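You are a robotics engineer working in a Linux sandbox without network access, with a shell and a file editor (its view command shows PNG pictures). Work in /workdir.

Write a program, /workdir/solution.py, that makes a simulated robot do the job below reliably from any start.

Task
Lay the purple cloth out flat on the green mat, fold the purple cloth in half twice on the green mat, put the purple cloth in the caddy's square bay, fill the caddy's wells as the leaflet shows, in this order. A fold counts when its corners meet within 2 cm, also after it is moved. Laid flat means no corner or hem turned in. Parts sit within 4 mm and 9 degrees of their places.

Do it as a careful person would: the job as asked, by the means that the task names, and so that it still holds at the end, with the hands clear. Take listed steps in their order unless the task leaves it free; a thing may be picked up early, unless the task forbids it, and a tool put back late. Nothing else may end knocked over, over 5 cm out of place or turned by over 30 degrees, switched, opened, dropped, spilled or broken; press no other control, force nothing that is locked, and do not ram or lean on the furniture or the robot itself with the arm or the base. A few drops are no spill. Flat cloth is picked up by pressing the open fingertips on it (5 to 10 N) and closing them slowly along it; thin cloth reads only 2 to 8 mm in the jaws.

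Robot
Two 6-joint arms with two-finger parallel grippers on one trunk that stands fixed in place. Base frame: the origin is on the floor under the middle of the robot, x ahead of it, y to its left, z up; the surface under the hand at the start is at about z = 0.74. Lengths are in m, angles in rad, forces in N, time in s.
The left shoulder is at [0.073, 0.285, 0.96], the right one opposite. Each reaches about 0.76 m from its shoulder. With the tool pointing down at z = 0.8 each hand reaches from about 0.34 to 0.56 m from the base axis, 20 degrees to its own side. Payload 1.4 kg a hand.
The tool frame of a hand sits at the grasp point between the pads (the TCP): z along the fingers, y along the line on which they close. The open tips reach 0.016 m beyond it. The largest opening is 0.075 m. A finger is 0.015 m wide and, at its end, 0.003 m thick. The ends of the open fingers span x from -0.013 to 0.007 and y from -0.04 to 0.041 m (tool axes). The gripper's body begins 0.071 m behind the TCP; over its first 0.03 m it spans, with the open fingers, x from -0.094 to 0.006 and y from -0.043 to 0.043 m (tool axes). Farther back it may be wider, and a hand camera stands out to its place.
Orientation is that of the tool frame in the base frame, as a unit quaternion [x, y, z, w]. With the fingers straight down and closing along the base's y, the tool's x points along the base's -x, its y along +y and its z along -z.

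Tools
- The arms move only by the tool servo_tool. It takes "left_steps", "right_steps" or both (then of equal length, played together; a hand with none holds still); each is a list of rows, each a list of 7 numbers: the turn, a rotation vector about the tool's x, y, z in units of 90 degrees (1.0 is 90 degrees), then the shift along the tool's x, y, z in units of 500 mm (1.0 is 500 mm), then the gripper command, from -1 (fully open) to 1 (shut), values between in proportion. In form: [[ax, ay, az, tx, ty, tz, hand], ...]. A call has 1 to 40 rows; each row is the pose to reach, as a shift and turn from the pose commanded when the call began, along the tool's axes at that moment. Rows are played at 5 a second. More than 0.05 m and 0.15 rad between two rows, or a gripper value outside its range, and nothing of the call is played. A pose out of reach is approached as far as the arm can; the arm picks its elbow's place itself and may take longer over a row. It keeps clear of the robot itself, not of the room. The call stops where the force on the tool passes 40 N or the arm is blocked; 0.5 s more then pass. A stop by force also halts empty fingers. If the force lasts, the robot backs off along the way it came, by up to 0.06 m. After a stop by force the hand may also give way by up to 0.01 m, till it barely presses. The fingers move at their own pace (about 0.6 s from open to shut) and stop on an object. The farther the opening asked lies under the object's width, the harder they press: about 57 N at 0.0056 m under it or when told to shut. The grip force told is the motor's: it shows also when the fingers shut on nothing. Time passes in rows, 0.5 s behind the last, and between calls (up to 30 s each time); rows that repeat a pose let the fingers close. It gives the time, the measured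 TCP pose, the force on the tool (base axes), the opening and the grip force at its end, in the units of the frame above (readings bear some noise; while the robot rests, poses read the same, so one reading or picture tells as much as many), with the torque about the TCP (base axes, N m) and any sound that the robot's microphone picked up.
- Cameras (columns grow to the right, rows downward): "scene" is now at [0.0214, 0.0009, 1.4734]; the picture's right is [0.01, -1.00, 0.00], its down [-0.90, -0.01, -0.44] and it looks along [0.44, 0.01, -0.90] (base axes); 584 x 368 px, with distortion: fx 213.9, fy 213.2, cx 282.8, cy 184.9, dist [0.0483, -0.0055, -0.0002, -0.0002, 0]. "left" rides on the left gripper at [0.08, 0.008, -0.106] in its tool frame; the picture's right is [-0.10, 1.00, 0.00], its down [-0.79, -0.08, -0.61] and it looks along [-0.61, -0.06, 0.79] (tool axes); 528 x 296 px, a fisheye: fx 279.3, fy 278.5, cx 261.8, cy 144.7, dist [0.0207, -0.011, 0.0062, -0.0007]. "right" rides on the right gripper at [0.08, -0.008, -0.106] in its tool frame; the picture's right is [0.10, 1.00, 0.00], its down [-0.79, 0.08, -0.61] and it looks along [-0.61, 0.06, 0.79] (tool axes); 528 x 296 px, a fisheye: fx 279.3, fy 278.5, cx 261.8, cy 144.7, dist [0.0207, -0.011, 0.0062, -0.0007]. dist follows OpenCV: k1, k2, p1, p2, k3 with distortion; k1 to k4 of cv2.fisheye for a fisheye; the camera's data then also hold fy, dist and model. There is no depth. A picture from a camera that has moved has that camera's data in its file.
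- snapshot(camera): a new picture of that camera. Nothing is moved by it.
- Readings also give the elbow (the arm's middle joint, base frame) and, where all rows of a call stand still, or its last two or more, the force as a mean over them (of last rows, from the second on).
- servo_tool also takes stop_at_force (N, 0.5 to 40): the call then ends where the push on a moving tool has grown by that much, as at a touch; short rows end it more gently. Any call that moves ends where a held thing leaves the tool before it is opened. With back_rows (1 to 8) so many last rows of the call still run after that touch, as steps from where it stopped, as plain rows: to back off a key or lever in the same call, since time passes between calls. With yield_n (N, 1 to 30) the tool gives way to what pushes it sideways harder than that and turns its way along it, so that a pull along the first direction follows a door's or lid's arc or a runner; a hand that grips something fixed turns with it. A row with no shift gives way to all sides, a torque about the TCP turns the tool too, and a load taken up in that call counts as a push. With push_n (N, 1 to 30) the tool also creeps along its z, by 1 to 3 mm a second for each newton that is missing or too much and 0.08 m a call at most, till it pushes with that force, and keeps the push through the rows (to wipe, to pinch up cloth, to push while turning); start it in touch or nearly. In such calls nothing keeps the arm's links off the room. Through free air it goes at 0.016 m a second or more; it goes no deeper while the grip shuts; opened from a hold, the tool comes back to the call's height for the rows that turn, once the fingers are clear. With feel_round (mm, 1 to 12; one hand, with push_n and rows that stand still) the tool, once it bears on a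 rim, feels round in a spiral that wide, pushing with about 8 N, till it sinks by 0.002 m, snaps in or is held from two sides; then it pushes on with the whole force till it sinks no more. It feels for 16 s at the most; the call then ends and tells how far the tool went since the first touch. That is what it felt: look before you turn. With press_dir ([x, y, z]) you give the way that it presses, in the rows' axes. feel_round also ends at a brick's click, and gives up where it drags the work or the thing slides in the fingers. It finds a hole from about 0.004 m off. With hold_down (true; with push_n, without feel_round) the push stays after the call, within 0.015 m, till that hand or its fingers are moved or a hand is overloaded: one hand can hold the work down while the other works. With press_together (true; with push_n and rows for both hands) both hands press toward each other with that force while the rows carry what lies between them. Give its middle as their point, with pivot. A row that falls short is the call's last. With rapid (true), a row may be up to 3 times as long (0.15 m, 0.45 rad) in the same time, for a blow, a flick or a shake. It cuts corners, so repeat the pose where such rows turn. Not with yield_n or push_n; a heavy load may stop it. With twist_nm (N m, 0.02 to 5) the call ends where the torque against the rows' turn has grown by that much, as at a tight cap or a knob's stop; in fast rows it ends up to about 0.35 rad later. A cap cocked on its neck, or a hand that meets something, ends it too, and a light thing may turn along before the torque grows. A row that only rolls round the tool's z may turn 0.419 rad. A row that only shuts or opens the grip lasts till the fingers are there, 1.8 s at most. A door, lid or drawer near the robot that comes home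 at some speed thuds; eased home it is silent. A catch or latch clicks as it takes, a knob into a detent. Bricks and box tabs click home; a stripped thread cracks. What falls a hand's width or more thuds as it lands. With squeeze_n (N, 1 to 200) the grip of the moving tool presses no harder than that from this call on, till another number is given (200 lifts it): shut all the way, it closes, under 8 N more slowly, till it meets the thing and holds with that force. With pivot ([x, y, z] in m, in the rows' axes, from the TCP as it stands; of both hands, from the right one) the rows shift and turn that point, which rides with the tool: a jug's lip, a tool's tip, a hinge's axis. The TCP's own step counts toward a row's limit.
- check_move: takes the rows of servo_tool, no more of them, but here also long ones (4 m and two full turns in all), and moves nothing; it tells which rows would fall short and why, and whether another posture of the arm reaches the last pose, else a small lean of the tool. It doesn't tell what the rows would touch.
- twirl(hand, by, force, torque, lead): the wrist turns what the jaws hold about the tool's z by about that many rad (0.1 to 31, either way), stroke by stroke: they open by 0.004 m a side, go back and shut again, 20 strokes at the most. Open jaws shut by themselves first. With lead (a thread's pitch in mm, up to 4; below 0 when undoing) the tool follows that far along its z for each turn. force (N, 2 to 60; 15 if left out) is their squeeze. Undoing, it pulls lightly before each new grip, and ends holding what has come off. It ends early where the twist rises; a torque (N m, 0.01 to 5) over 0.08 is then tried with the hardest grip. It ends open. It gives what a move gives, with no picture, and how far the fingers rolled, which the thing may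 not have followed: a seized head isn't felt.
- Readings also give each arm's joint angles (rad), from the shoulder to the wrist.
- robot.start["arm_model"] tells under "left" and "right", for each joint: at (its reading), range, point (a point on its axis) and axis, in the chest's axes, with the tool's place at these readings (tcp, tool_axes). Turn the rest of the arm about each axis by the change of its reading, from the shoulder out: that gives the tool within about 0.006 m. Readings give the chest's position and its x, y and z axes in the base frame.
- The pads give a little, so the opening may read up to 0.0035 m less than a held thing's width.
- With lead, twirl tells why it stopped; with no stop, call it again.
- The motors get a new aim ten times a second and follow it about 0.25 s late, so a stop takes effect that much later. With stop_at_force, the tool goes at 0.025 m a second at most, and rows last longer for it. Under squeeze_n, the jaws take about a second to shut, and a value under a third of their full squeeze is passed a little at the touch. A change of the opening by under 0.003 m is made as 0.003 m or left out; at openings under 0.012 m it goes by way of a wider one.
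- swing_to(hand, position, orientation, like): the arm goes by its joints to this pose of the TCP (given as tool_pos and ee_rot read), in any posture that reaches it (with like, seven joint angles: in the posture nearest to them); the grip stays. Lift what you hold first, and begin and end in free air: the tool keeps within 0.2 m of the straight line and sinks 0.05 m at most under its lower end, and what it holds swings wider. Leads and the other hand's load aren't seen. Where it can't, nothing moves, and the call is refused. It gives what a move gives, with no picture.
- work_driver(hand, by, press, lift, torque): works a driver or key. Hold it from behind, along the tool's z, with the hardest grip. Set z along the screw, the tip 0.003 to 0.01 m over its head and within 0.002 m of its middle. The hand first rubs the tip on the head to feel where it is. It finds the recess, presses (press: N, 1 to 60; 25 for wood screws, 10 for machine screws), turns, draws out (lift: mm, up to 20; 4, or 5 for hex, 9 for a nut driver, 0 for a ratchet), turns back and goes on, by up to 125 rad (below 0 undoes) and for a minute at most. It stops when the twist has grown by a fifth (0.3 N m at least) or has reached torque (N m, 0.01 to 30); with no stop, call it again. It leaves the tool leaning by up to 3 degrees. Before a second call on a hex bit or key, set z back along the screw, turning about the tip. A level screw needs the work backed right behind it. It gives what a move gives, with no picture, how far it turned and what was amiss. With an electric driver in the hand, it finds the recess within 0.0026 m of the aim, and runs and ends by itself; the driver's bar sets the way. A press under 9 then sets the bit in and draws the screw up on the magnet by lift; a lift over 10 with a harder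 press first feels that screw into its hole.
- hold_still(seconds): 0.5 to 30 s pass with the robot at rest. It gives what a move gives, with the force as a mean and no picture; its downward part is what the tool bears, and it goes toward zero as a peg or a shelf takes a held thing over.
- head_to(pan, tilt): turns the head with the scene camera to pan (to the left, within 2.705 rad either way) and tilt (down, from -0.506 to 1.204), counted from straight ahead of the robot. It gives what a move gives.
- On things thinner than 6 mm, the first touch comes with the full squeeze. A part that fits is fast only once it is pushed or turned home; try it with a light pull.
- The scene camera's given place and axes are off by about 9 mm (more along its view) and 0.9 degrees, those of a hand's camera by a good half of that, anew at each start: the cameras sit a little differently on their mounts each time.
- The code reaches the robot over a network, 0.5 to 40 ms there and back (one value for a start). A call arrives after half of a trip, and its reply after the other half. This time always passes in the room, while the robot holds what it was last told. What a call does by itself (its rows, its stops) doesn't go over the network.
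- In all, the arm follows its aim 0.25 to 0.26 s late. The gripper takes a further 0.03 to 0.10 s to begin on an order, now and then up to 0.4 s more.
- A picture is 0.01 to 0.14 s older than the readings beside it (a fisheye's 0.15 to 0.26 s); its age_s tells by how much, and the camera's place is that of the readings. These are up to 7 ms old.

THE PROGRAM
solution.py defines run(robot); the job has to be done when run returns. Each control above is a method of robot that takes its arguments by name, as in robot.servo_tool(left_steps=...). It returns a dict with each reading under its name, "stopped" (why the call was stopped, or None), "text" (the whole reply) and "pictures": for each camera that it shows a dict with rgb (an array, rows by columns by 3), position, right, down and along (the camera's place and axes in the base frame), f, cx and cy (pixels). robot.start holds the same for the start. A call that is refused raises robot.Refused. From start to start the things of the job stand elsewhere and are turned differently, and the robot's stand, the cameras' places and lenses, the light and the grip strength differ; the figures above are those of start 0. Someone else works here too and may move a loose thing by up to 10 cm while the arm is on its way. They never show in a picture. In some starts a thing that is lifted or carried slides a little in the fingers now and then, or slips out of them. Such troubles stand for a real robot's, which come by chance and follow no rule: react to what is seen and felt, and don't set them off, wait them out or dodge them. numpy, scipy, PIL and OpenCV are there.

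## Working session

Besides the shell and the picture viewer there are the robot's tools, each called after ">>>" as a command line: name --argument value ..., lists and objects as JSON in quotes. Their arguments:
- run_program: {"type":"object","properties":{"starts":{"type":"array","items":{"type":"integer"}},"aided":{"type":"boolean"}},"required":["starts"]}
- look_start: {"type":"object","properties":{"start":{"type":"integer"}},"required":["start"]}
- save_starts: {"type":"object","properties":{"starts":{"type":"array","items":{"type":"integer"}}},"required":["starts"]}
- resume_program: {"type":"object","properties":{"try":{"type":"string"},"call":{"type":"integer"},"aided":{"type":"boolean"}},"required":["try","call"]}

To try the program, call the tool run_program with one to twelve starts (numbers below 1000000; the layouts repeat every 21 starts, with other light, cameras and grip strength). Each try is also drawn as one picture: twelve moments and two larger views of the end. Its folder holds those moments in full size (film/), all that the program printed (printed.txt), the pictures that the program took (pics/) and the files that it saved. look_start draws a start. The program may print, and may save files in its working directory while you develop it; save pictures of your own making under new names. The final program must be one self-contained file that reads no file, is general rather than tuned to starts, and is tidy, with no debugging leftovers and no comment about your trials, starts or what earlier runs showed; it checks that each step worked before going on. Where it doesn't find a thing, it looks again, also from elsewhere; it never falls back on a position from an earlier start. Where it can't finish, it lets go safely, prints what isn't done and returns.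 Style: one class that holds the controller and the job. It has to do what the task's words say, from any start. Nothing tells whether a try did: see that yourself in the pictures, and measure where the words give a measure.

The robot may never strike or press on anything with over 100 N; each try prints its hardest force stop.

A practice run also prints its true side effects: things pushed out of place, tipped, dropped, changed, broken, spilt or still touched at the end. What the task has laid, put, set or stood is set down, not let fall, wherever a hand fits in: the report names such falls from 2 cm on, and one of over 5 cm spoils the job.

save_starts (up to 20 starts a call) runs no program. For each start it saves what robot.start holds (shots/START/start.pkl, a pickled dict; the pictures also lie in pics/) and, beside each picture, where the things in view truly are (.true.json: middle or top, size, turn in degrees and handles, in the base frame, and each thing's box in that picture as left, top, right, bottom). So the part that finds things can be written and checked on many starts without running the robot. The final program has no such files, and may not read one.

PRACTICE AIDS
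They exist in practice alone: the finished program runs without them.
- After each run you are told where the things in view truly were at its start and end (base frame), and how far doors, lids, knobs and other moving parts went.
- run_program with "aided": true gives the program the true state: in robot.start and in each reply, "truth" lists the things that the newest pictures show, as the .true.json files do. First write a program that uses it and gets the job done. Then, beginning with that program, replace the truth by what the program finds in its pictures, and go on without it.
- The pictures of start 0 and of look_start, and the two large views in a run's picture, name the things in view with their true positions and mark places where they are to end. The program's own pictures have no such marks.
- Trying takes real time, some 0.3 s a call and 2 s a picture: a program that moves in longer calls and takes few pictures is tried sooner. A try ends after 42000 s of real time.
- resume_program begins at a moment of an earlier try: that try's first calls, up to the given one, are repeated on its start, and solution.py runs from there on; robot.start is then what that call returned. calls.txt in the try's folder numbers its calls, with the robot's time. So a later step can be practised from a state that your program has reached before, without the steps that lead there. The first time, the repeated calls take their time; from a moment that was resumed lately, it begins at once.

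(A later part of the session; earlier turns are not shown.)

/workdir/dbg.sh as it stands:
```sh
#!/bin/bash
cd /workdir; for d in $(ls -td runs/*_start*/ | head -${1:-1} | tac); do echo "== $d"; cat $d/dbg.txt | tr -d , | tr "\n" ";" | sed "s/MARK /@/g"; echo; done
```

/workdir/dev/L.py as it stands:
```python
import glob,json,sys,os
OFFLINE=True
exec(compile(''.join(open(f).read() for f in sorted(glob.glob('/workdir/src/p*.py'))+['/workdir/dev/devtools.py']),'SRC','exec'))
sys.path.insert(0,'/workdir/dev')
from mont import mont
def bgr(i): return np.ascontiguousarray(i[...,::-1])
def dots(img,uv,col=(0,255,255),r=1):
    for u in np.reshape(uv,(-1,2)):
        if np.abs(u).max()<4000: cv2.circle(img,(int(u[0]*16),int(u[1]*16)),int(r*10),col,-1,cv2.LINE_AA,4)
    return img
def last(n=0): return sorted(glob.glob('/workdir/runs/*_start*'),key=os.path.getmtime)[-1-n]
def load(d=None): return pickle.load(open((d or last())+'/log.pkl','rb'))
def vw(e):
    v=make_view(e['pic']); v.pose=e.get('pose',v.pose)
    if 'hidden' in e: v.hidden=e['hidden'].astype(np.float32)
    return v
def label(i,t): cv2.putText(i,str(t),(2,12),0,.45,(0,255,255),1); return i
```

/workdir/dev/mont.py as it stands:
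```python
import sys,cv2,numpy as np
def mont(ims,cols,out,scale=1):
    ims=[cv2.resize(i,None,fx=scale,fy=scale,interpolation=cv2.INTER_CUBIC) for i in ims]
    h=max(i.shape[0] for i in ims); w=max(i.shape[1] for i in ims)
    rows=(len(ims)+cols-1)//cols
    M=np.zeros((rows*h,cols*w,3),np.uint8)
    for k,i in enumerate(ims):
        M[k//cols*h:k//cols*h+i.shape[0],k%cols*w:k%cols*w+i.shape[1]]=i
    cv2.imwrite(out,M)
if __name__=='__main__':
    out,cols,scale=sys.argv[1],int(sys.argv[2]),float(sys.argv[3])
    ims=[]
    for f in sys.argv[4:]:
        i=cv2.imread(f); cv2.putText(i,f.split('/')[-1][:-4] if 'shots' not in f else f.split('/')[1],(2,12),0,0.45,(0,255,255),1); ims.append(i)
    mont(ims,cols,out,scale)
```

```bash
cd /workdir && cat src/p5_parts.py dev/pa.py dev/e40.py dev/devtools.py dev/cl.py dev/t20.py dev/t23.py
```

```text
    # ---- Filling the wells -------------------------------------------------------------
    def plan_hold(self, part, foot, height, lean, play):
        """The roomiest pose, with its cost, in which the right hand holds a part that stands at `foot`."""
        opening, facing, options = 2 * (part.radius + play), bearing("right", foot), []
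        for swivel in np.arange(-1.8, 1.81, 0.15):
            tip, axes = holding_pose(foot, height, facing + swivel, lean)
            if inverse("right", (tip - axes @ TIP, axes))[1] > -0.1:
                fingers, body = self.clearance((tip, axes), opening, part)
                cost = 0.15 * abs(swivel) + 60 * max(0.008 - fingers, 0) + 30 * max(0.02 - body, 0)
                options.append((cost, [(tip, axes), (tip + 0.03 * UP + 0.005 * towards(facing), axes)], cost))
        poses, cost = self.choose("right", options, opening, part, (0.002, 0.004))
        return cost, poses[0]

    def plan_move(self, part):
        """The poses in which the right hand takes a loose part and sets it into its well, or None."""
        heights = [(0, 0.034), (0.2, 0.6 * part.height), (0.6, part.height - 0.005)][:1 if part.profile is TIN else 3]
        grips = sorted((extra + abs(lean - 0.2), height, lean) for extra, height in heights for lean in np.arange(0, 1.01, 0.05))
        best = np.inf, None
        for cost, height, lean in grips:
            if cost < best[0]:
                with suppress(Trouble):
                    setting, last = self.plan_hold(part, self.well(part) + 0.003 * UP, height, lean, 0.004)
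                    taking, first = self.plan_hold(part, self.feet[part], height, lean, 0.01)
                    best = min(best, (cost + setting + taking, (first, last)), key=lambda plan: plan[0])
        return best[1]

    def spot_part(self, view, part):
        """Refines a loose part's place in a hand picture. Tells whether it still stands about there."""
        steps = np.arange(-0.016, 0.0161, 0.002)
        feet = grid((*self.feet[part][:2], 0), steps, steps, TABLE_Z).reshape(-1, 3)
        misfit = part_misfit(view, part, feet)
        (foot, _), share = fit_part(view, part, (feet[misfit.argmin()], np.eye(3)), [0.004] * 2 + [1e-4] * 4)
        view.quality = misfit.min(), share
        if misfit.min() > 0.45 or share < 0.4:
            return False
        self.feet[part] = foot
        return True

    def take_part(self, part):
        """Lifts a loose part. Gives its pose as counted from the fingertips, and the hand's axes at its well."""
        hand, opening = "right", 2 * (part.radius + 0.01)
        (tip, axes), _ = self.plan_move(part)
        self.rise(hand, z=0.875)
        self.swing({hand: self.reach(hand, at_height(tip - 0.11 * axes[:, 2], 0.87), axes)}, {hand: FULL_OPENING})
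        if not self.spot_part(self.look(hand), part):
            raise Trouble(f"the {part.name} is not where it was seen")
        (tip, axes), (_, seating) = self.plan_move(part)
        self.follow({hand: [(at_height(tip, 0.855), axes)]}, openings={hand: opening}, adapt=True)
        self.touch_down({hand: (tip, axes)}, 0, TABLE_Z + part.height + 0.012 - tip[2])
        self.settle({hand: tip}, 0.0015, 2)
        self.grip({hand: 0.0}, squeeze_n=200)
        if abs(self.width(hand) - 2 * part_radius(part, (tip[2] - TABLE_Z) / part.height)) > 0.008:
            raise Trouble(f"the fingers missed the {part.name}")
        tip, axes = self.pose(hand)
        upright = about_z(heading(axes[:, 1]) - np.pi / 2)
        foot = self.feet[part] + upright[:, 1] * ((tip - self.feet[part]) @ upright[:, 1])
        self.held = {part: (axes.T @ (foot - tip), axes.T @ upright)}
        return seating

    def carrying_pose(self, part, foot, axes, tilt=np.zeros(3)):
        """The pose, with about these axes, that has the held part's foot at `foot` and its top tilted as given."""
        held = self.held[part]
        axes = turn(np.cross(axes @ held[1][:, 2], unit(UP + tilt))) @ axes
        return foot - axes @ held[0], axes

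    def line_up(self, part):
        """Looks at the held part and its well together. Gives the well's place as the arm reckons it."""
        hand = "right"
        if self.width(hand) < 0.008:
            self.held = {}
            raise Trouble(f"the {part.name} slipped out of the fingers")
        view = self.look(hand)
        tool = view.tool[0] + view.tool[1] @ TIP, view.tool[1]
        (foot, axes), view.share = fit_part(view, part, compose(tool, self.held[part]), [0.003, 0.001, 0.0004, 0.01, 0.03, 1e-4])
        view.part = foot, axes
        self.last_view = view
        self.held[part] = tool[1].T @ (foot - tool[0]), tool[1].T @ axes
        return compose(self.pose(hand), self.held[part])[0] + self.well(part) - foot

    def dip_part(self, part, well, axes, side):
        """Dips the tilted part's low edge into the well, which centres it, and rights it on the way down."""
        hand = "right"

        def pose(offset, height, tilt):
            return self.carrying_pose(part, well + offset * side + height * UP, axes, tilt * side)

        start = pose(-0.0015, 0.024 + DIP * part.radius, DIP)
        self.follow({hand: [start]}, 0.004)
        self.settle({hand: start[0]}, 0.001)
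        for stage in ([(-0.0015, 0.018, DIP), (0.0015, 0.014, DIP)], [(0.001, 0.011, DIP / 2), (0, 0.007, 0)], [(0, 0, 0)]):
            self.follow({hand: [pose(*station) for station in stage]}, 0.004)
            self.note(part, well, side)
            if compose(self.pose(hand), self.held[part])[0][2] - well[2] > max(stage[-1][1] + 0.005, 0.007):
                return False
        return True

    def seat_part(self, part, axes):
        hand, well = "right", self.well(part)
        side = max((sign * unit(axes[:, 1] * [1, 1, 0]) for sign in (1, -1)), key=lambda side: min(
            self.clearance(self.carrying_pose(part, well + 0.014 * UP, axes, DIP * side), self.width(hand), part)))
        tip, taking = self.pose(hand)
        route = [(tip + 0.112 * UP, taking), self.carrying_pose(part, at_height(well, 0.852), axes)]
        for miss in (0, 0, 0.002, -0.002, 0.004, -0.004, 0, 0):
            self.follow({hand: route + [self.carrying_pose(part, well + 0.037 * UP, axes, DIP * side)]}, adapt=True)
            route, well = [], self.line_up(part)
            if self.dip_part(part, well + miss * np.cross(side, UP), axes, side):
                break
        self.held = {}
        self.grip({hand: self.width(hand) + 0.01})
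        self.follow({hand: [(at_height(self.pose(hand)[0], WELL_Z + part.height + 0.015), axes)]}, 0.015, adapt=True)

    def view_caddy(self):
        """Looks at the wells from above, and brings the caddy's frame up to date."""
        hand = "right"
        self.rise(hand, z=0.87)
        self.swing({hand: self.viewpoint(hand, place([0.03, -0.08, BLOCK_Z], self.caddy), 0.27, 0, 0.875, 0.5)}, {hand: FULL_OPENING})
        view = self.look(hand, learn=False, caddy=False)
        for reaches in ((14, 7, 3), (4, 2.5)):
            view.count = self.fit_caddy(view, 0.004, reaches)
            self.register(hand, view, learn=len(reaches) < 3)
        return view
def TP(j,p): 
    t=j.robot.truth[p.name]; return at_height(mine(j,t['centre']),t['foot_top_z'][0]),t['tilt']
def TW(j,p):
    T=j.robot.truth; c=T['caddy']
    if not hasattr(j,'c0'): j.c0=c['yaw']
    return place(at_height(WELLS[p.well],WELL_Z),np.r_[mine(j,c['centre'])[:2],j.mat[2]+np.radians(c['yaw']-j.c0)])
def ii(v): return '(%s)'%' '.join('%.0f'%(1e3*x) for x in v)
def note(j,p,well,side):
    d=compose(j.pose('right'),j.held[p])[0]-well; D('%.0f'%(1e3*d[2])+('F%.0f'%j.reply['right_force'][2] if j.reply['right_force'][2]>2.5 else ''))
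Packer.note=note
hook('spot_part',after=lambda j,r,v,p: D('\n#'+p.name[:5]))
def _lu(j,r,p):
    v=j.last_view; keep(j,v,'XL'+p.name[:5]); j.robot.pics[-1].update(part=v.part,k=PARTS.index(p),held=j.held[p],filled=list(j.filled),feet={PARTS.index(q):f for q,f in j.feet.items()}); P,tilt=TP(j,p)
    D('n%d'%v.support+ii(j.well(p)-v.part[0]-(TW(j,p)-P))+('t%d'%tilt if tilt>2 else ''))
hook('line_up',after=_lu)
def experiment(j):
    j.park(); j.find_mat(); j.calibrate('right'); j.survey_table(); true_mat(j); j.view_caddy(); mark(j,'cal'); last={}
    for p in PARTS:
      for k in range(3):
        try:
            keep(j,j.survey_table(),'XS')
            for q in PARTS:
                if q.well not in j.filled:
                    P,t=TP(j,q)
                    if np.linalg.norm(P-last.get(q,P))>.003: D('MOVED',q.name[:5],ii(P-last[q]),t)
                    last[q]=P
                    if np.linalg.norm(P-j.feet[q])>.012: D('WRONG',q.name[:5],ii(j.feet[q]-P))
            if j.plan_move(p) is None: D('noplan',p.name); break
            axes=j.take_part(p); D('l%.2f h%.0f'%(np.arccos(-axes[2,2]),1e3*(j.pose('right')[0][2]-.74)))
            j.seat_part(p,axes); j.filled.append(p.well); j.feet[p]=j.well(p)
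            keep(j,j.view_caddy(),'XA'+p.name[:5]); P,t=TP(j,p); D('OK' if t<5 and P[2]<.749 else 'BAD %s %d'%(ii(P-TW(j,p)),t)); break
        except Trouble as e: D(e); j.grip({'right':2*p.radius+.02})
    j.park(); j.scene()

# ======== development harness ========
import pickle, os, sys, time, traceback
np.set_printoptions(precision=4,suppress=True,linewidth=170)
_dbg=open('dbg.txt','w') if not globals().get('OFFLINE') else sys.stdout
def D(*a): print(*a,file=_dbg,flush=True)
class Spy:
    def __init__(s,robot): s.r=robot; s.start=robot.start; s.Refused=robot.Refused; s.n=0; s.pics=[]; s.lag=[]; s.truth={}; s.take(robot.start); s.job=None
    def take(s,r):
        for t in r.get('truth') or []: s.truth[t['name']]=t
    def __getattr__(s,k):
        def f(**a):
            r=getattr(s.r,k)(**a); s.n+=1; s.take(r)
            if k=='servo_tool': s.lag+=[np.r_[SIDE[h],len(a[h+'_steps']),s.job.command[h],np.delete(r[h+'_joint angles'],2),r[h+'_force'],r[h+'_tool_pos']] for h in SIDE if h+'_steps' in a and h not in s.job.adrift and not r['stopped']]
            if k=='snapshot': s.pics.append(dict(n=s.n,cam=a['camera'],pic=r['pictures'][a['camera']],reply={k:v for k,v in s.job.reply.items() if k!='pictures'},truth=r.get('truth')))
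            elif r.get('stopped') or any('out of reach' in x for x in r): D('!%d'%s.n,(r.get('stopped') or '').split(';')[0][15:].replace(' (right hand):','r').replace(' (left hand):','l').replace('the ','')[:22],*[x[0]+':'+r[x].split(': ')[-1].replace('the arm would ','')[:17] for x in r if 'out of reach' in x])
            return r
        return f
def state(j): return {k:({PARTS.index(p):f for p,f in v.items()} if k=='feet' else v) for k,v in j.__dict__.items() if k not in('robot','reply')}
def mark(j,tag):
    pickle.dump(state(j),open(f'state_{tag}.pkl','wb')); D('MARK',tag,j.robot.n,'t',round(j.reply['t']))
def restore(j,path):
    j.adrift=set(); j.__dict__.update(pickle.load(open(path,'rb')))
    j.feet={PARTS[i]:f for i,f in j.feet.items()}
    if j.gaze is None: j.gaze=j.pan=heading(place([0,-.2,0],j.mat))
    if 'aim' in j.__dict__: j.command={h:inverse(h,p)[0] for h,p in j.__dict__.pop('aim').items()}
def keep(j,view,tag=''):
    j.robot.pics[-1].update(pose=view.pose,tag=tag,hidden=view.hidden>0,tool=getattr(view,'tool',None),mat=j.mat,caddy=j.caddy); return view
def true_mat(j):
    T=j.robot.truth; m=np.array(T['green mat']['top']); d=np.array(T["caddy's square bay"]['top'])-m
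    if not hasattr(j,'tm'): j.tm=np.r_[m[:2],heading(d)-np.arctan2(-.479,.030)]
    return j.tm
def mine(j,P): return place(local(P,true_mat(j)),j.mat)
def cloth(j,tag=''):
    keep(j,j.scene(),tag); c=j.robot.truth.get('purple cloth')
    if c: D(tag,'corners',np.round(local(c['own_corners'],true_mat(j))*1e3).astype(int).tolist(),'open',c['lies_open'],'top',c['top_z']); return mine(j,c['own_corners'])
def run(robot):
    spy=Spy(robot); j=Packer(spy); spy.job=j
    try: experiment(j)
    except Exception as e: D('EXC',repr(e),[f'{f.name}:{f.lineno}' for f in traceback.extract_tb(e.__traceback__) if f.name not in('g','run')])
    np.save('lag.npy',spy.lag); pickle.dump(spy.pics,open('log.pkl','wb')); mark(j,'end'); robot.head_to(pan=2.5,tilt=-.4)
    with suppress(Exception): j.park(); j.swing({h:(arm_base(h)+[0,.4*SIDE[h],.25],tool_axes(1.6*SIDE[h],1.3)) for h in SIDE})
    [robot.snapshot(camera=c) for c in('scene','left','right')]
import glob
def M(j,x,y,z=.742): return place([x,y,z],j.mat)
def mm(j,P): return np.round(local(P,j.mat)*1e3).astype(int).tolist()
def rep(j,h,tag=''):
    R=j.pose(h)[1]
    D(tag,h,'tip',mm(j,j.pose(h)[0]),'w %.1f'%(1e3*j.width(h)),'F',j.reply[h+'_force'],'y_z %.2f x_z %.2f'%(R[2,1],R[2,0]),'n',j.robot.n)
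def variant(): return eval(open('/workdir/dev/variant.txt').read())
def back(j,run,tag):
    restore(j,f'/workdir/runs/{run}/state_{tag}.pkl')
    for e in pickle.load(open(f'/workdir/runs/{run}/log.pkl','rb')): j.robot.truth.update({t['name']:t for t in e['truth'] or [] if 'cloth' not in t['name'] and t['name'] not in j.robot.truth})
def tc(j,tag):
    c=j.robot.truth['purple cloth']; P=np.round(local(c['own_corners'],true_mat(j))*1e3).astype(int)
    D(tag,P.tolist(),'open',c['lies_open'],'top',c['top_z']); return P
def hook(name,before=None,after=None):
    f=getattr(Packer,name)
    def g(j,*a,**k):
        if before: before(j,*a,**k)
        r=f(j,*a,**k)
        if after: after(j,r,*a,**k)
        return r
    setattr(Packer,name,g)
def who(): return [f.name for f in traceback.extract_stack() if f.name not in('g','<lambda>','who','look','scene','<dictcomp>','<listcomp>')][-1]
hook('look',after=lambda j,v,h,*a,**k: keep(j,v,who()+' '+h[0]+str(j.robot.n)))
hook('scene',after=lambda j,v,*a,**k: keep(j,v,'scene'+str(j.robot.n)))
def nextv():
    V=variant(); n=int(open('/workdir/dev/count.txt').read()); open('/workdir/dev/count.txt','w').write(str(n+1)); D(V[n%len(V)]); return V[n%len(V)]
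def gaps(j,tag):
    c=j.robot.truth['purple cloth']; P=np.round(local(c['own_corners'],true_mat(j))*1e3).astype(int)[:,:2]
    if tag=='f1': D(tag,'A-D',*(P[0]-P[3]),'B-C',*(P[1]-P[2]),'top',c['top_z'])
    else: D(tag,'C',*P[2],'A',*(P[0]-P[2]),'B',*(P[1]-P[2]),'D',*(P[3]-P[2]),'MAX',round(cdist(P,P).max()),'top',c['top_z'])
from lay import *
class Fake: start={h+k:v for h in SIDE for k,v in (('_tool_pos',[.3,.3*SIDE[h],1.]),('_ee_rot',[0,1,0,0]))}
def world(s):
    try: T=truth(s); m=matof(s); assert all(p.name in T for p in PARTS)
    except Exception:
        try: T={**truth(s),**truth(s+21)}; m=matof(s+21)
        except Exception: pass
    j=Packer(Fake); j.mat=m; j.caddy=np.r_[place([.03,-.54,0],m)[:2],m[2]]
    j.feet={p:at_height(T[p.name]['centre'],.74) for p in PARTS if p.name in T}; return j
if __name__=='__main__':
  for s in range(21):
    j=world(s); o=[]
    loose=dict(j.feet)
    for p in PARTS:
        w=j.well(p); j.feet[p]=w; best=None
        for lean in np.arange(0,1.4,.05):
            for h in ('right','left'):
              for sw in (0,.2,-.2,.4,-.4,.6,-.6,.9,-.9):
                for z in ([.028] if p.height<.05 else [.03,.5*p.height,.83*p.height]):
                    R=tool_axes(bearing(h,w)+sw,lean); P=(w+z*UP+.008*R[:,2]*[1,1,0],R)
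                    if best is None and inverse(h,(P[0]-R@TIP,R))[1]>.08 and min(j.clearance(P,2*p.radius+.008,p))>.003: best='%s%.2f/%+.1f/%d'%(h[0],lean,sw,z*1e3)
        o.append('%.2f:%s'%(distance('right',w),best))
    print(s,'y%d'%np.degrees(j.mat[2]),*o,'L%.2f'%distance('left',j.well(PARTS[2])))
from lay import *
ims=[]
for a in sys.argv[1:]:
    d,tag,k=a.split(':'); d=d.replace('s','_start')
    e=[e for e in load('/workdir/runs/'+d) if e.get('tag','').startswith(tag)][int(k)]; v=vw(e)
    im=cv2.resize((255*(bgr(v.rgb)/255)**.7).astype(np.uint8),None,fx=2,fy=2,interpolation=cv2.INTER_CUBIC)
    if e['caddy'] is not None:
      for kind,P,_ in caddy_edges(e['caddy'],v.pose[0]): dots(im,project(v,P)*2+.5,(0,255,255),2)
    if 'part' in e:
      f,R=e['part']
      for kind,P,_ in part_edges(PARTS[e['k']],R.T@(v.pose[0]-f)): dots(im,project(v,f+P[::2]@R.T)*2+.5,(0,0,255),2)
    ims.append(label(cv2.resize(im[::-1,::-1] if e['cam']!='scene' else im[100:692,56:1112],(528,296),interpolation=cv2.INTER_AREA),a))
mont(ims,3,'/workdir/view/a.png',1)
```

```bash
cd /workdir && cat src/p4_cloth.py dev/e25.py dev/lay.py
```

```text
    # ---- Handling the cloth ------------------------------------------------------------
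    def survey_cloth(self):
        """The cloth's outline as the head sees it with the hands out of the way."""
        self.park()
        for pan in (0.0, 0.5, -0.5):
            shape = cloth_shape(self.scene(pan), self.mat, np.arange(-0.36, 0.36, 0.002),
                                np.arange(-0.72, 0.4, 0.002), CLOTH_Z)
            if shape is not None and shape.area > 0.005:
                return shape
        raise Trouble("the purple cloth is not to be seen")

    def hover(self, goals, *openings, rise=0.06):
        """Brings the hands over their poses from above."""
        self.rise(*goals, z=0.86)
        self.swing({hand: self.reach(hand, at_height(tip, 0.9), axes) for hand, (tip, axes) in goals.items()},
                   dict(zip(goals, openings)))
        self.follow({hand: [(tip + rise * UP, axes)] for hand, (tip, axes) in goals.items()}, adapt=True)

    def touch_down(self, goals, force, clear):
        """Lines the fingertips up `clear` over their poses, and sets them down with this force."""
        above = {hand: (tip + clear * UP, axes) for hand, (tip, axes) in goals.items()}
        self.follow({hand: [pose] for hand, pose in above.items()}, 0.012)
        self.settle({hand: pose[0] for hand, pose in above.items()}, 0.002)
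        self.follow({hand: [pose] for hand, pose in goals.items()}, 0.01)
        if force:
            self.press(goals, force)

    def plan_bite(self, hand, edge, closing, depth, tilt, flipped, z=MAT_Z):
        """The pose with one fingertip beside the cloth's edge and the other this deep on it, leaning only sideways."""
        options = []
        for lean, swivel in product(np.arange(-0.8, 0.81, 0.05), (0, 0.15, -0.15, 0.3, -0.3)):
            axes = jaw_axes(closing + swivel, tilt, lean, flipped)
            inner = at_height(edge + depth * towards(closing), z + 0.005 * abs(axes[2, 0]) + tilt * (depth + OUTSIDE) / 2)
            options.append((abs(lean) + 1.5 * abs(swivel), [(inner - (depth + OUTSIDE) / 2 * towards(closing + swivel), axes)]))
        return self.choose(hand, options, depth + OUTSIDE)[0][0]

    def bite(self, goals, closing, follow=1.0):
        """Pins the cloth with the inner fingertips and slowly brings the outer ones up to them. Gives the pinned spots."""
        self.touch_down(goals, 7.0, 0.018)
        shares, commands, pinned = np.r_[np.linspace(0, 1, 8), 1], {}, {}
        for hand in goals:
            tip, axes = self.pose(hand)
            slide = self.width(hand) / 2 * axes[:, 1] * np.sign(axes[:, 1] @ towards(closing))
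            pinned[hand] = tip + slide
            point, axes, _ = forward(hand, self.command[hand])
            commands[hand] = [inverse(hand, (point + follow * (share * slide * [1, 1, 0] + LEAD * towards(closing)), axes))[0] for share in shares]
        if not self.play(commands, {hand: self.opening[hand] * (1 - shares) for hand in goals}, squeeze_n=200):
            self.grip({hand: 0.0 for hand in goals})
        return pinned

    def left_behind(self, hand, edge, closing, depth):
        """Whether a layer of the cloth still lies on the mat between `edge` and this depth."""
        view = self.look(hand)
        pixels = project(view, grid((*edge[:2], closing), np.linspace(depth / 2, depth, 8), np.linspace(-0.008, 0.008, 5), CLOTH_Z))
        return (sample(view.purple, pixels) * (1 - sample(view.hidden, pixels, 1))).mean() > 0.4

    def holds_cloth(self, hand):
        return self.opening[hand] == 0 and self.width(hand) > 0.0008

    def carry(self, routes, step=0.02):
        done = self.follow(routes, step, adapt=True)
        if not all(self.holds_cloth(hand) for hand in routes):
            raise Trouble("the cloth slipped out of the fingers")
        if not done:
            raise Trouble("an arm was held up while it carried the cloth")

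    def put_down_cloth(self):
        """Lays whatever the hands still hold of the cloth out on the mat and lets go."""
        holding = [hand for hand in SIDE if self.holds_cloth(hand)]
        empty = [hand for hand in SIDE if hand not in holding]
        if empty:
            self.grip({hand: max(0.03, self.opening[hand]) for hand in empty})
            self.park(*empty)
        if holding:
            routes = {}
            for hand in holding:
                tip, axes = self.pose(hand)
                y = 0.12 * SIDE[hand] * (len(holding) - 1)
                stops = [[0.1, y, tip[2]], [-0.12, y, 0.765]] if tip[2] > 0.82 else [local(at_height(tip, 0.76), self.sheet)]
                routes[hand] = [(place(stop, self.sheet), axes) for stop in stops]
            self.follow(routes, 0.02, adapt=True)
            self.grip({hand: 0.03 for hand in holding}, 3)
            self.park(*holding)

    # ---- Laying the cloth flat ---------------------------------------------------------
    def touchdown(self, sheet):
        """The farthest place (x and y in `sheet`) from which the hands can start to draw the hanging cloth down."""
        spots = np.array(list(product(np.arange(0, 0.221, 0.005), (0, -0.03, -0.06, -0.09, 0.03, 0.06), [0])))
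        fine = local(place(spots, sheet), self.mat)[:, 0] < np.where(spots[:, 1] < 0, 0.19, 0.235)
        for hand, side in SIDE.items():
            fine &= np.linalg.norm((place(spots + [0.018, 0.138 * side, 0], sheet) - arm_base(hand))[:, :2], axis=1) < 0.775
        return spots[np.argmax(fine + spots[:, 0] - 0.3 * np.abs(spots[:, 1])), :2]

    def choose_sheet(self):
        """The place on the mat at which both arms reach the open cloth best."""
        def strain(frame):
            near = {hand: place([-0.15, 0.15 * side, 0], frame) for hand, side in SIDE.items()}
            run_up, aside = self.touchdown(frame)
            excess = [0.21 - run_up, 3 * (0.17 - run_up), 0.2 * abs(aside), distance("right", near["right"]) - 0.48,
                      distance("left", near["right"]) - 0.45]
            excess += [weight * (least - point[0]) for point in near.values() for weight, least in ((0.4, 0.3), (4, 0.2))]
            return np.sum(np.maximum(excess, 0) ** 2) + 0.05 * np.sum((frame - self.mat) ** 2)

        frames = []
        for yaw in np.arange(-0.3, 0.31, 0.1):
            steps = np.linspace(-1, 1, 7) * (0.2 - CLOTH_SIDE / 2 * (np.cos(yaw) + abs(np.sin(yaw))))
            frames += [np.r_[place([x, y, 0], self.mat)[:2], self.mat[2] + yaw] for x, y in product(steps, steps[:5])]
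        return min(frames, key=strain)

    def lies_flat(self, shape):
        corners = cloth_box(shape, self.mat[2])[2]
        sides = np.linalg.norm(corners - np.roll(corners, 1, 0), axis=1)
        diagonals = np.linalg.norm(corners[:2] - corners[2:], axis=1) / np.sqrt(2)
        return (sides.min() > 0.92 * CLOTH_SIDE and diagonals.min() > 0.94 * CLOTH_SIDE
                and shape.area > 0.91 * CLOTH_SIDE ** 2 and np.abs(local(corners, self.mat)[:, :2]).max() < MAT_HALF)

    def choose_hem(self, shape):
        """The corners, for the right and the left hand, that most likely end one free hem."""
        options = []
        for pair in combinations(shape.corners, 2):
            right, left = sorted(pair, key=lambda corner: corner.point @ towards(self.mat[2] + 2.0))
            length = np.linalg.norm(right.point - left.point)
            if abs(length / CLOTH_SIDE - 0.96) < 0.1 and max(distance("right", right.point), distance("left", left.point)) < 0.72:
                shadow = hem_shadow(shape.view, right.point, left.point)
                height = RAISED_Z if shadow > 0.28 else CLOTH_Z
                options.append((shadow - 2 * (right.share + left.share),
                                {"right": corner_at(right, height), "left": corner_at(left, height)}))
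        return max(options, key=lambda option: option[0])[1] if options else None

    def inspect_corner(self, hand, corner):
        """The corner as the hand sees it from over the cloth, where it stands out against the table."""
        sight = towards(heading(corner.point - corner.eye)) + 0.7 * corner.outward
        roll = np.clip(wrap(heading(sight) - bearing(hand, corner.point)), -1.4, 1.4)
        self.rise(hand)
        self.swing({hand: self.viewpoint(hand, corner.point, 0.24, roll)}, {hand: FULL_OPENING})
        return corner_near(self.look(hand), corner.point, corner.outward).point

    def plan_scoop(self, hand, point, inward, flipped):
        """The fingertips' way for slipping one finger under a raised corner."""
        options = []
        for swivel, tilt, lean, flip in product((0, -0.25, -0.5, 0.25), (0.7, 0.55, 0.85, 1.0), np.arange(-0.6, 0.61, 0.15), (0, 1)):
            way, end = towards(inward + swivel), point + 0.025 * towards(inward)
            axes = jaw_axes(inward + swivel, tilt, lean, flip)
            middle = 0.015 * axes[:, 1] * np.sign(axes[:, 1] @ way)
            poses = [(end - back * way + lift * UP + middle, axes) for back, lift in
                     ((0.036, 0.012), (0.036, -0.013), (0.016, -0.013), (0.016, 0.006), (0.002, 0.006))]
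            room = self.clearance(poses[1], 0.03)[1]
            options.append((np.hypot(swivel, tilt - 0.7) + 2.5 * abs(lean) + 60 * max(0.015 - room, 0) + (flip != flipped), poses, flip))
        return self.choose(hand, options, 0.03, room=(-1, 0.002))

    def plan_nip(self, hand, tip, closing, flipped):
        """The most upright pose in which the hand can come down on `tip`."""
        options = []
        for swivel, lean, aside, flip in product((0, 0.2, -0.2, 0.4, -0.4), np.arange(0, 1.1, 0.05), (0, 0.5, -0.5, 1, -1), (0, 1)):
            axes = turn(lean * towards(bearing(hand, tip) + aside - np.pi / 2)) @ jaw_axes(closing + swivel, 0, 0, flip)
            options.append((abs(swivel) + lean + abs(axes[2, 1]) + 0.3 * (flip != flipped), [(tip, axes), (tip + 0.05 * UP, axes)], flip))
        return self.choose(hand, options, 0.04)

    def scoop_corner(self, hand, poses):
        """Slips one finger under a corner that lies on other layers, and shuts the other on it."""
        self.hover({hand: poses[0]}, 0.03, rise=0.03)
        self.look(hand)
        self.follow({hand: poses[:1]}, 0.012)
        self.settle({hand: poses[0][0]}, 0.002)
        self.follow({hand: poses[1:]}, 0.006)
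        self.grip({hand: 0.0}, 4, squeeze_n=200)

    def nip_corner(self, hand, pose, raised):
        """Takes a corner from above, with the fingers centred on the cloth's tip if that stands up."""
        tip, axes = pose
        self.hover({hand: pose}, 0.042)
        view, offsets = self.look(hand), np.outer(np.arange(-0.03, 0.031, 0.001), unit(axes[:, 1] * [1, 1, 0]))
        across = sample(view.purple, project(view, tip + 0.01 * UP + offsets))
        if across.sum() < 6:
            raise Trouble("a corner of the cloth is not where it was expected")
        tip = tip + raised * across @ offsets / across.sum()
        self.touch_down({hand: (tip, axes)}, 0 if raised else 7.0, 0.028)
        self.grip({hand: 0.0}, 4, squeeze_n=200)

    def take_corner(self, hand, corner, facing, gently):
        """Takes hold of a hem's corner. Gives the fingertips' offset from it, their spot on the hem and the hand's flip."""
        inward, closing, drawn_in = {"left": (-1.2, 0.2, 0.024), "right": (0.7, 0.5, -0.01)}[hand]
        point = self.inspect_corner(hand, corner)
        raised, offset = point[2] > CLOTH_Z + 0.005, None
        flipped = better_flipped(hand, (point, facing + closing), (place([-0.13, 0.14 * SIDE[hand], 0], self.sheet), self.sheet[2]))
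        if raised and hand == "right":
            with suppress(Trouble):
                poses, flipped = self.plan_scoop(hand, point, facing + closing, flipped)
                self.scoop_corner(hand, poses)
                offset = self.pose(hand)[0] - point
        if offset is None:
            raised = raised and (gently or hand == "right")
            offset = (0.012 if raised else 0.017) * towards(facing + inward)
            tip = at_height(point + offset, RAISED_Z - 0.016 if raised else MAT_Z)
            poses, flipped = self.plan_nip(hand, tip, facing + closing, flipped)
            self.nip_corner(hand, poses[0], raised)
        if not self.holds_cloth(hand):
            raise Trouble(f"the {hand} hand missed its corner of the cloth")
        return offset, hem_spot(hand, offset + drawn_in * towards(facing), facing), flipped

    def carry_hem(self, hold, frame, stations, slack=-0.001):
        """Carries the hem's middle through stations: x and z in `frame`, the hands' tilt, and y if it is not 0."""
        routes = {hand: [(place([x, sum(y) - slack * SIDE[hand], z] + spot, frame), jaw_axes(frame[2], tilt, 0, flipped))
                         for x, z, tilt, *y in stations] for hand, (spot, flipped) in hold.items()}
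        self.carry(routes)
        return {hand: route[-1][0] for hand, route in routes.items()}

    def make_room(self, pivot):
        """Leans the left hand, and swings its corner about the hem's other end, till the right arm can pass."""
        tip, axes = self.pose("left")
        line = towards(bearing("right", pivot))
        share = np.clip((0.21 - (tip - pivot) @ np.cross(UP, line)) / 0.08, 0, 1)
        if share > 0.2:
            goal = at_height(pivot + about_z(-0.16 * share) @ (tip - pivot) * 0.98, tip[2] + 0.03)
            self.carry({"left": [(tip + 0.025 * UP, axes), (goal, turn(-0.4 * share * line) @ axes)]})

    def spread(self, hem, gently=True):
        """Lifts the cloth by one hem till it hangs open, and draws it down onto the mat."""
        sheet, hold, corners = self.sheet, {}, {}
        facing = heading(hem["left"].point - hem["right"].point) - np.pi / 2
        for hand in SIDE:
            offset, *hold[hand] = self.take_corner(hand, hem[hand], facing, gently)
            if hand == "left":
                self.make_room(hem["right"].point)
            corners[hand] = self.pose(hand)[0] - offset
        start = hem_frame(corners)
        start[2] = sheet[2] + wrap(start[2] - sheet[2])
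        for gone, turned, z, tilt in ((0.15, 0.15, 0.86, 0.1), (0.5, 0.55, 0.97, 0.4), (1, 1, 1.07, 0.4)):
            self.carry_hem(hold, start + (sheet - start) * [gone, gone, turned], [(0, z, tilt)], 0.005)
        run_up, aside = self.touchdown(sheet)
        self.carry_hem(hold, sheet, [(run_up, 1.045, 0.8, aside)])
        self.reply = self.robot.hold_still(seconds=1.0)
        tips = self.carry_hem(hold, sheet, [(run_up - share * (run_up + 0.146), z, 0.8 - 0.4 * share, aside * max(1 - share / 0.8, 0))
                                            for share, z in ((0.3, 0.995), (0.57, 0.94), (0.79, 0.87), (0.92, 0.81), (1, 0.753))])
        self.settle({hand: tip + 0.008 * SIDE[hand] * towards(sheet[2] + np.pi / 2) for hand, tip in tips.items()}, 0.003, 1)
        self.grip({hand: 0.03 for hand in SIDE}, 3)

    # ---- Folding and stowing -----------------------------------------------------------
    def draw_away(self, shape):
        """Draws the flat cloth by its far hem till the left hand has room at its near corner."""
        sheet, _, seen = cloth_box(shape, self.mat[2])
        edge, closing = seen[2] + 0.22 * (seen[3] - seen[2]), sheet[2] + np.pi
        goal = {"left": self.plan_bite("left", edge, closing, 0.023, 0.0, better_flipped("left", (edge, closing)))}
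        self.hover(goal, 0.023 + OUTSIDE)
        self.bite(goal, closing, 0)
        tip, axes = self.pose("left")
        shift = (NEAREST_CORNER + 0.02 - seen[1][0]) * towards(sheet[2] / 2)
        self.carry({"left": [(tip + 0.015 * UP, axes), (tip + 0.012 * UP + shift, axes)]}, 0.012)
        self.grip({"left": 0.025}, 2)

    def fold_first(self, shape):
        """Lifts the near hem, lays the hanging cloth down from its other hem and brings the hems together."""
        sheet, _, seen = cloth_box(shape, self.mat[2])
        corners = {"right": seen[0], "left": seen[1]}
        outward = {hand: towards(sheet[2] + side * 0.75 * np.pi) for hand, side in SIDE.items()}
        flips = {hand: better_flipped(hand, (corners[hand], sheet[2])) for hand in SIDE}

        def bites():
            return {hand: self.plan_bite(hand, place([0, -0.012 * side, 0], (*corners[hand][:2], sheet[2])),
                                         sheet[2], CORNER_BITE[hand], 0.0, flips[hand]) for hand, side in SIDE.items()}

        self.hover(bites(), *(CORNER_BITE[hand] + OUTSIDE for hand in SIDE))
        corners = {hand: corner_near(self.look(hand), corners[hand], outward[hand]).point for hand in SIDE}
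        pinned = self.bite(bites(), sheet[2], 0)
        hold = {hand: (hem_spot(hand, pinned[hand] - corners[hand], sheet[2]) - [0.004, 0, 0], flips[hand]) for hand in SIDE}
        near = next(x for x in np.arange(-0.19, 0.2, 0.01) if place([[x, -0.15, 0], [x, 0.15, 0]], self.sheet)[:, 0].min() > 0.19)
        frame = np.r_[place([near, 0, 0], self.sheet)[:2], self.sheet[2]]
        self.carry_hem(hold, hem_frame(corners), [(0, 0.8, 0.3)], 0.003)
        self.carry_hem(hold, frame, [(0.11, 1.055, 0.3), (0, 1.05, 0.3)])
        self.reply = self.robot.hold_still(seconds=1.0)
        self.carry_hem(hold, frame, [(0.115, 0.995, 0.2), (0.225, 0.94, 0.2), (0.235, 0.895, 0.2), (0.17, 0.86, 0.3)])
        hem = hem_frame({hand: corner_near(self.look(hand), place([0.08, 0.15 * side, CLOTH_Z], frame), outward[hand], 0.07).point
                         for hand, side in SIDE.items()})
        # The second fold will push the inner layer out at the right, so it is laid a little to the left.
        hem[:2] = place([-0.002, 0.006, 0], hem)[:2]
        self.settle(self.carry_hem(hold, hem, [(0.068, 0.818, 0.4), (0.025, 0.778, 0.4), (0, 0.758, 0.4)]), 0.002, 2)
        self.grip({hand: 0.025 for hand in SIDE}, 2)

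    def fold_second(self, shape):
        """Takes both layers at the strip's right end and lays them over onto its left end."""
        hand, (strip, _, seen) = "left", cloth_box(shape, self.mat[2])
        closing = strip[2] + np.pi / 2
        flipped = better_flipped(hand, ((seen[0] + seen[3]) / 2, closing), ((seen[1] + seen[2]) / 2, closing))
        ends = []
        for corner, side in ((seen[1], 1), (seen[0], -1)):
            self.hover({hand: (corner - 0.005 * towards(strip[2]), jaw_axes(closing, 0, 0, flipped))}, 0.034 + OUTSIDE, rise=0.08)
            ends.append(corner_near(self.look(hand), at_height(corner, 0.747), towards(strip[2] + side * 0.75 * np.pi)).point)
        way = unit(ends[0] - ends[1])
        closing, edge = heading(way), ends[1] + 0.07 * np.cross(way, UP)
        start = self.bite({hand: self.plan_bite(hand, edge, closing, 0.034, 0.1, flipped)}, closing)[hand]
        span = (ends[0] - ends[1] - 2 * ((start - edge) @ way) * way) - 0.005 * way
        route = [(start + share * span + height * UP, jaw_axes(closing, tilt, 0, flipped)) for share, height, tilt in
                 ((0, 0.008, 0.1), (0.08, 0.065, 0), (0.31, 0.118, 0), (0.53, 0.134, 0),
                  (0.77, 0.103, -0.2), (0.94, 0.057, -0.2), (1, 0.022, -0.2))]
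        self.lift_layers(hand, route[:3], edge, closing, 0.024)
        self.carry({hand: route[3:]})
        self.settle({hand: route[-1][0]}, 0.002, 2)
        self.grip({hand: 0.03}, 3)

    def view_corner(self, hand, point, outward):
        """A picture of a corner from outside, where the hems of its layers show."""
        roll = np.clip(wrap(heading(-outward) - bearing(hand, point)), -1.6, 1.6)
        self.rise(hand, z=0.855)
        self.swing({hand: self.viewpoint(hand, point - 0.015 * outward, 0.22, roll, 0.845, 0.6)}, {hand: FULL_OPENING})
        return self.look(hand)

    def tug(self, hand, edge, closing, shift):
        """Pinches up the layer on top just inside its edge, and shifts it."""
        goal = {hand: self.plan_bite(hand, edge + (0.007 + OUTSIDE) * towards(closing), closing, 0.017, 0.0,
                                     better_flipped(hand, (edge, closing)), edge[2] - 0.006)}
        self.hover(goal, 0.017 + OUTSIDE)
        self.bite(goal, closing, 0)
        tip, axes = self.pose(hand)
        beyond, lift = tip + shift + 0.004 * unit(shift), (0.024 + 2 * max(shift @ towards(closing), 0)) * UP
        self.follow({hand: [(tip + lift, axes), (beyond + lift, axes), (tip + shift + 0.01 * UP, axes)]}, 0.012, adapt=True)
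        self.settle({hand: tip + shift + 0.01 * UP}, 0.002, 2)
        self.grip({hand: 0.028}, 3)

    def lift_layers(self, hand, route, edge, closing, depth):
        """Lifts the pinched layers along `route`, and lays them back if one of them stays on the mat."""
        self.carry({hand: route[1:]})
        if self.left_behind(hand, edge, closing, depth):
            self.carry({hand: route[-2::-1]})
            self.grip({hand: 0.03}, 3)
            raise Trouble("the fingers missed a layer of the cloth")

    def stow(self, shape):
        """Draws the folded cloth by its closed edge into the bay, or first to where the right hand reaches it."""
        stack, size, _ = cloth_box(shape, self.mat[2])
        edge, closing = place([-0.005, -size[1] / 2, STACK_Z], stack), stack[2] + np.pi / 2
        hand = "right" if distance("right", edge) < 0.63 else "left"
        bay = np.r_[place(at_height(BAY_MIDDLE, 0), self.caddy)[:2], self.caddy[2]]
        stations = ([(-0.06, 0.27, 0.775, 0), (-0.07, 0.215, 0.762, 0)] if hand == "left" else
                    [(0.005, 0.25, 0.775, 0.5), (0, 0.16, HIGH, 0.5), (0, 0.04, HIGH, 0.6), (0, -0.025, 0.786, 0.6), (0, -0.05, 0.77, 0.5)])
        flipped = better_flipped(hand, (edge, closing), (place(stations[-1][:3], bay), bay[2] + np.pi / 2))
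        self.rise(hand)
        self.swing({hand: self.viewpoint(hand, edge, 0.28)}, {hand: FULL_OPENING})
        stack, size, seen = cloth_box(cloth_near(self.look(hand), at_height(stack, STACK_Z), 0.15), stack[2])
        edge, closing = (seen[0] + seen[3]) / 2, heading(seen[3] - seen[0]) + np.pi / 2
        goal = {hand: self.plan_bite(hand, edge, closing, 0.034, 0.2, flipped)}
        self.hover(goal, 0.034 + OUTSIDE)
        self.bite(goal, closing)
        tip, axes = self.pose(hand)
        route = [(tip + 0.025 * UP, axes)]
        route += [(place([x, min(y, local(tip, bay)[1]), z], bay), jaw_axes(bay[2] + np.pi / 2, tilt, 0, flipped))
                  for x, y, z, tilt in stations]
        self.carry({hand: route}, 0.015)
        self.settle({hand: route[-1][0]}, 0.003, 1)
        self.grip({hand: 0.028}, 3)
hook('grip',before=lambda j,o,*a,**k: [D('w%.1f'%(1e3*j.width(h))) for h in o if o[h]>0 and who() not in('spread','draw_away')])
def experiment(j):
    j.park(); j.find_mat()
    for h in SIDE: j.calibrate(h); j.park(h)
    j.survey_table(); j.sheet=j.choose_sheet()
    s=j.survey_cloth(); j.spread(j.choose_hem(s))
    s=j.survey_cloth(); keep(j,s.view,'Xlaid'); D('flat',int(j.lies_flat(s)),j.robot.truth['purple cloth']['lies_open']); mark(j,'laid')
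    if cloth_box(s,j.mat[2])[2][1][0]<NEAREST_CORNER: j.draw_away(s); s=j.survey_cloth()
    T=lambda: mine(j,j.robot.truth['purple cloth']['own_corners']); flat=[1,1,0]
    j.fold_first(s); s=j.survey_cloth(); gaps(j,'f1'); mark(j,'fold1'); y=cloth_box(s,j.mat[2])[0][2]; X,Y=towards(y),towards(y+np.pi/2)
    for a,b,sd in((1,2,1),(0,3,-1)):
        for k in range(2):
            keep(j,j.view_corner('left',T()[b],unit(sd*Y-X)),'XC%d'%a); d=(T()[b]-T()[a])*flat+(.007-.004*sd)*Y
            if k or np.linalg.norm(d)<.008: break
            j.tug('left',at_height(T()[a]-.016*sd*Y,.752),y,d)
        if k: gaps(j,'f1')
    s=j.survey_cloth(); keep(j,s.view,'Xf1'); mark(j,'tidy1')
    j.fold_second(s); s=j.survey_cloth(); keep(j,s.view,'Xf2'); gaps(j,'f2'); mark(j,'fold2')
    def tidy(h,bias,z):
        keep(j,j.view_corner(h,T()[1],unit(Y-X)),'XC3')
        for i in(0,3):
            P=T(); d=((P[1]+P[2])/2-P[i])*flat+bias*Y
            if np.linalg.norm(d)>.011:
                j.tug(h,at_height(P[i]+.018*X,z),heading(-Y),d); keep(j,j.view_corner(h,T()[1],unit(Y-X)),'XC3'); gaps(j,'ABCD'[i])
    tidy('left',.004,.763); s=j.survey_cloth(); keep(j,s.view,'Xt2'); mark(j,'tidy2')
    while local(s.middle,j.mat)[1]>-.38:
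        j.stow(s); s=j.survey_cloth(); keep(j,s.view,'Xst'); gaps(j,'stow')
    mark(j,'stow'); y=cloth_box(s,j.mat[2])[0][2]; X,Y=towards(y),towards(y+np.pi/2); tidy('right',0,.767); s=j.survey_cloth(); keep(j,s.view,'Xend')
from L import *
def truth(s):
    t=json.load(open(f'/workdir/shots/{s}/pics/000_scene.true.json'))
    return {x['name']:x for x in (t if isinstance(t,list) else t['things'])}
def matof(s):
    T=truth(s); m=np.array(T['green mat']['top']); d=np.array(T["caddy's square bay"]['top'])-m
    return np.r_[m[:2],heading(d)-np.arctan2(-.479,.030)]
if __name__=='__main__':
  for s in range(21):
    try: m=matof(s)
    except Exception as e: m=matof(s+21)
    P=lambda x,y: place([x,y,0],m)
    print(s,np.round(m,2),'R: nr %.2f mr %.2f fr %.2f nl %.2f nm %.2f'%tuple(distance('right',P(*p)) for p in[(-.21,-.21),(-.06,-.21),(.09,-.21),(-.21,.09),(-.21,-.06)]),' L: nr %.2f fr %.2f nl %.2f fl %.2f bay %.2f'%tuple(distance('left',P(*p)) for p in[(-.21,-.21),(.09,-.21),(-.21,.09),(.09,.09),(.03,-.479)]),'Rbay %.2f'%distance('right',P(.03,-.479)), 'nl x %.2f'%P(-.21,.09)[0])
  for roll in (0,.8,1.57):
    o=[]
    for lean in np.arange(0,1.4,.2):
        R=tool_axes(0,lean,roll); r=max(x for x in np.arange(.2,.9,.005) if inverse('right',(np.array([.06+x,-.3,.745])-R@TIP,R))[1]>.05); o.append(round(r,3))
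    print(roll,o)
```

```bash
cd /workdir && cat dev/ed.py dev/L.py dev/t24.py && ./dbg.sh 8 | sed 's/;#/\n#/g' | grep -A12 "068_start4" | cut -c1-260; grep -n -i "body" runs/068_start4*/calls.txt | head -5 | cut -c1-400
```

```text
import glob
def sub(*pairs):
    for a,b in zip(pairs[::2],pairs[1::2]):
        hit=[f for f in glob.glob('/workdir/src/*.py') if a in open(f).read()]
        if not hit: print('MISSING:',a[:70])
        for f in hit: s=open(f).read(); open(f,'w').write(s.replace(a,b))
def cut(a,z,b):
    hit=[f for f in glob.glob('/workdir/src/*.py') if a in open(f).read()]
    assert len(hit)==1,(a,hit); s=open(hit[0]).read(); i=s.index(a); k=s.index(z,i+1) if z else len(s)
    open(hit[0],'w').write(s[:i]+b+s[k:])
import glob,json,sys,os
OFFLINE=True
exec(compile(''.join(open(f).read() for f in sorted(glob.glob('/workdir/src/p*.py'))+['/workdir/dev/devtools.py']),'SRC','exec'))
sys.path.insert(0,'/workdir/dev')
from mont import mont
def bgr(i): return np.ascontiguousarray(i[...,::-1])
def dots(img,uv,col=(0,255,255),r=1):
    for u in np.reshape(uv,(-1,2)):
        if np.abs(u).max()<4000: cv2.circle(img,(int(u[0]*16),int(u[1]*16)),int(r*10),col,-1,cv2.LINE_AA,4)
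    return img
def last(n=0): return sorted(glob.glob('/workdir/runs/*_start*'),key=os.path.getmtime)[-1-n]
def load(d=None): return pickle.load(open((d or last())+'/log.pkl','rb'))
def vw(e):
    v=make_view(e['pic']); v.pose=e.get('pose',v.pose)
    if 'hidden' in e: v.hidden=e['hidden'].astype(np.float32)
    return v
def label(i,t): cv2.putText(i,str(t),(2,12),0,.45,(0,255,255),1); return i
from lay import *
def pcases(pat,tag='XL'):
  for d in sorted(glob.glob('/workdir/runs/'+pat)):
    s=int(d.split('start')[1])%21
    try: tm=matof(s)
    except Exception: tm=matof(s+21)
    for e in load(d):
        if e.get('tag','').startswith(tag):
            p=PARTS[e['k']]; t=[t for t in e['truth'] if t['name']==p.name]
            if t and t[0]['foot_top_z'][0]>.76: yield d[-11:],e,p,place(local(t[0]['centre'],tm),e['mat']),t[0]['tilt']
if __name__=='__main__':
  ims={}
  for d,e,p,c,tilt in pcases('065*13'):
    v=vw(e); f=c-p.height/2*UP; r=unit(c-v.pose[0]); a=unit(np.cross(r,UP)); G=f+np.arange(-.028,.028,1/5000)[None,:,None]*a+np.arange(.1,-.03,-1/5000)[:,None,None]*UP
    im=(255*(bgr(sample(v.rgb,project(v,G)))/255)**.6).astype(np.uint8)
    for z in np.arange(0,1.01,.1):
        for s in(-1,1): dots(im,[140+s*p.radius*5000,500-z*p.height*5000],r=2)
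    w=int(p.radius*5000)+22; ims[p]=im[:,max(0,140-w):140+w]
  cv2.imwrite('/workdir/view/a.png',np.hstack(list(ims.values())))
== runs/068_start4/
@cal 27 t 41;WRONG touch (40 534 0);
#chrom;l0.20 h24;n91(5 3 -13)t8;11F3;9;8F4;n83(9 5 -13)t8;29F6;n87(9 5 -13)t8;29F12;n89(8 5 -12)t8;28F8;n88(8 4 -12)t7;27F8;n80(8 5 -12)t7;25F8;n83(7 5 -12)t7;28F12;n85(7 5 -12)t7;26F5;OK;WRONG touch (40 534 0);
#wax t;l0.20 h24;n95(2 -3 -4)t8;12;4;-0;OK;WRONG touch (18 544 0);
#alloy;l0.20 h24;n77(1 5 -4)t7;9;2;-1;OK;WRONG touch (18 544 0);
#spoke;the spoke brush is not where it was seen;WRONG touch (44 583 0);
#spoke;!190  r:meet the robot's ;!191  r:meet the robot's ;l0.10 h66;n64(2 -6 -5)t10;13;1;1F4;OK;WRONG touch (44 583 0);noplan touch-up paint bottle;WRONG touch (30 561 0);
#saddl;l0.20 h23;n47(-0 -3 -2)t7;12;5;-1;OK;WRONG touch (39 530 0);
#visor;l0.20 h43;n29(9 5 -4)t7;20F8;n21(3 5 -0)t7;15F3;14F9;n31(3 4 -3)t7;18F4;17F10;n29(3 5 -0)t7;10;3;-2;OK;@end 300 t 353;
== runs/068_start5/
@cal 27 t 41;
#chrom;l0.45 h24;n90(-3 -2 -3)t7;23F6;n77(-1 -3 -3)t7;24F3;n76(-1 -2 -4)t7;7;4;-0;OK;
#wax t;l0.20 h23;n47(-1 2 -5)t7;20;n37(-7 3 -4)t7;17;15F5;n58(1 3 -5)t7;18F3;18F9;n35(-7 2 -5)t7;17F5;15F7;n68(2 3 -5)t7;21;n70(2 3 -6)t7;7;1;1;OK;
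```

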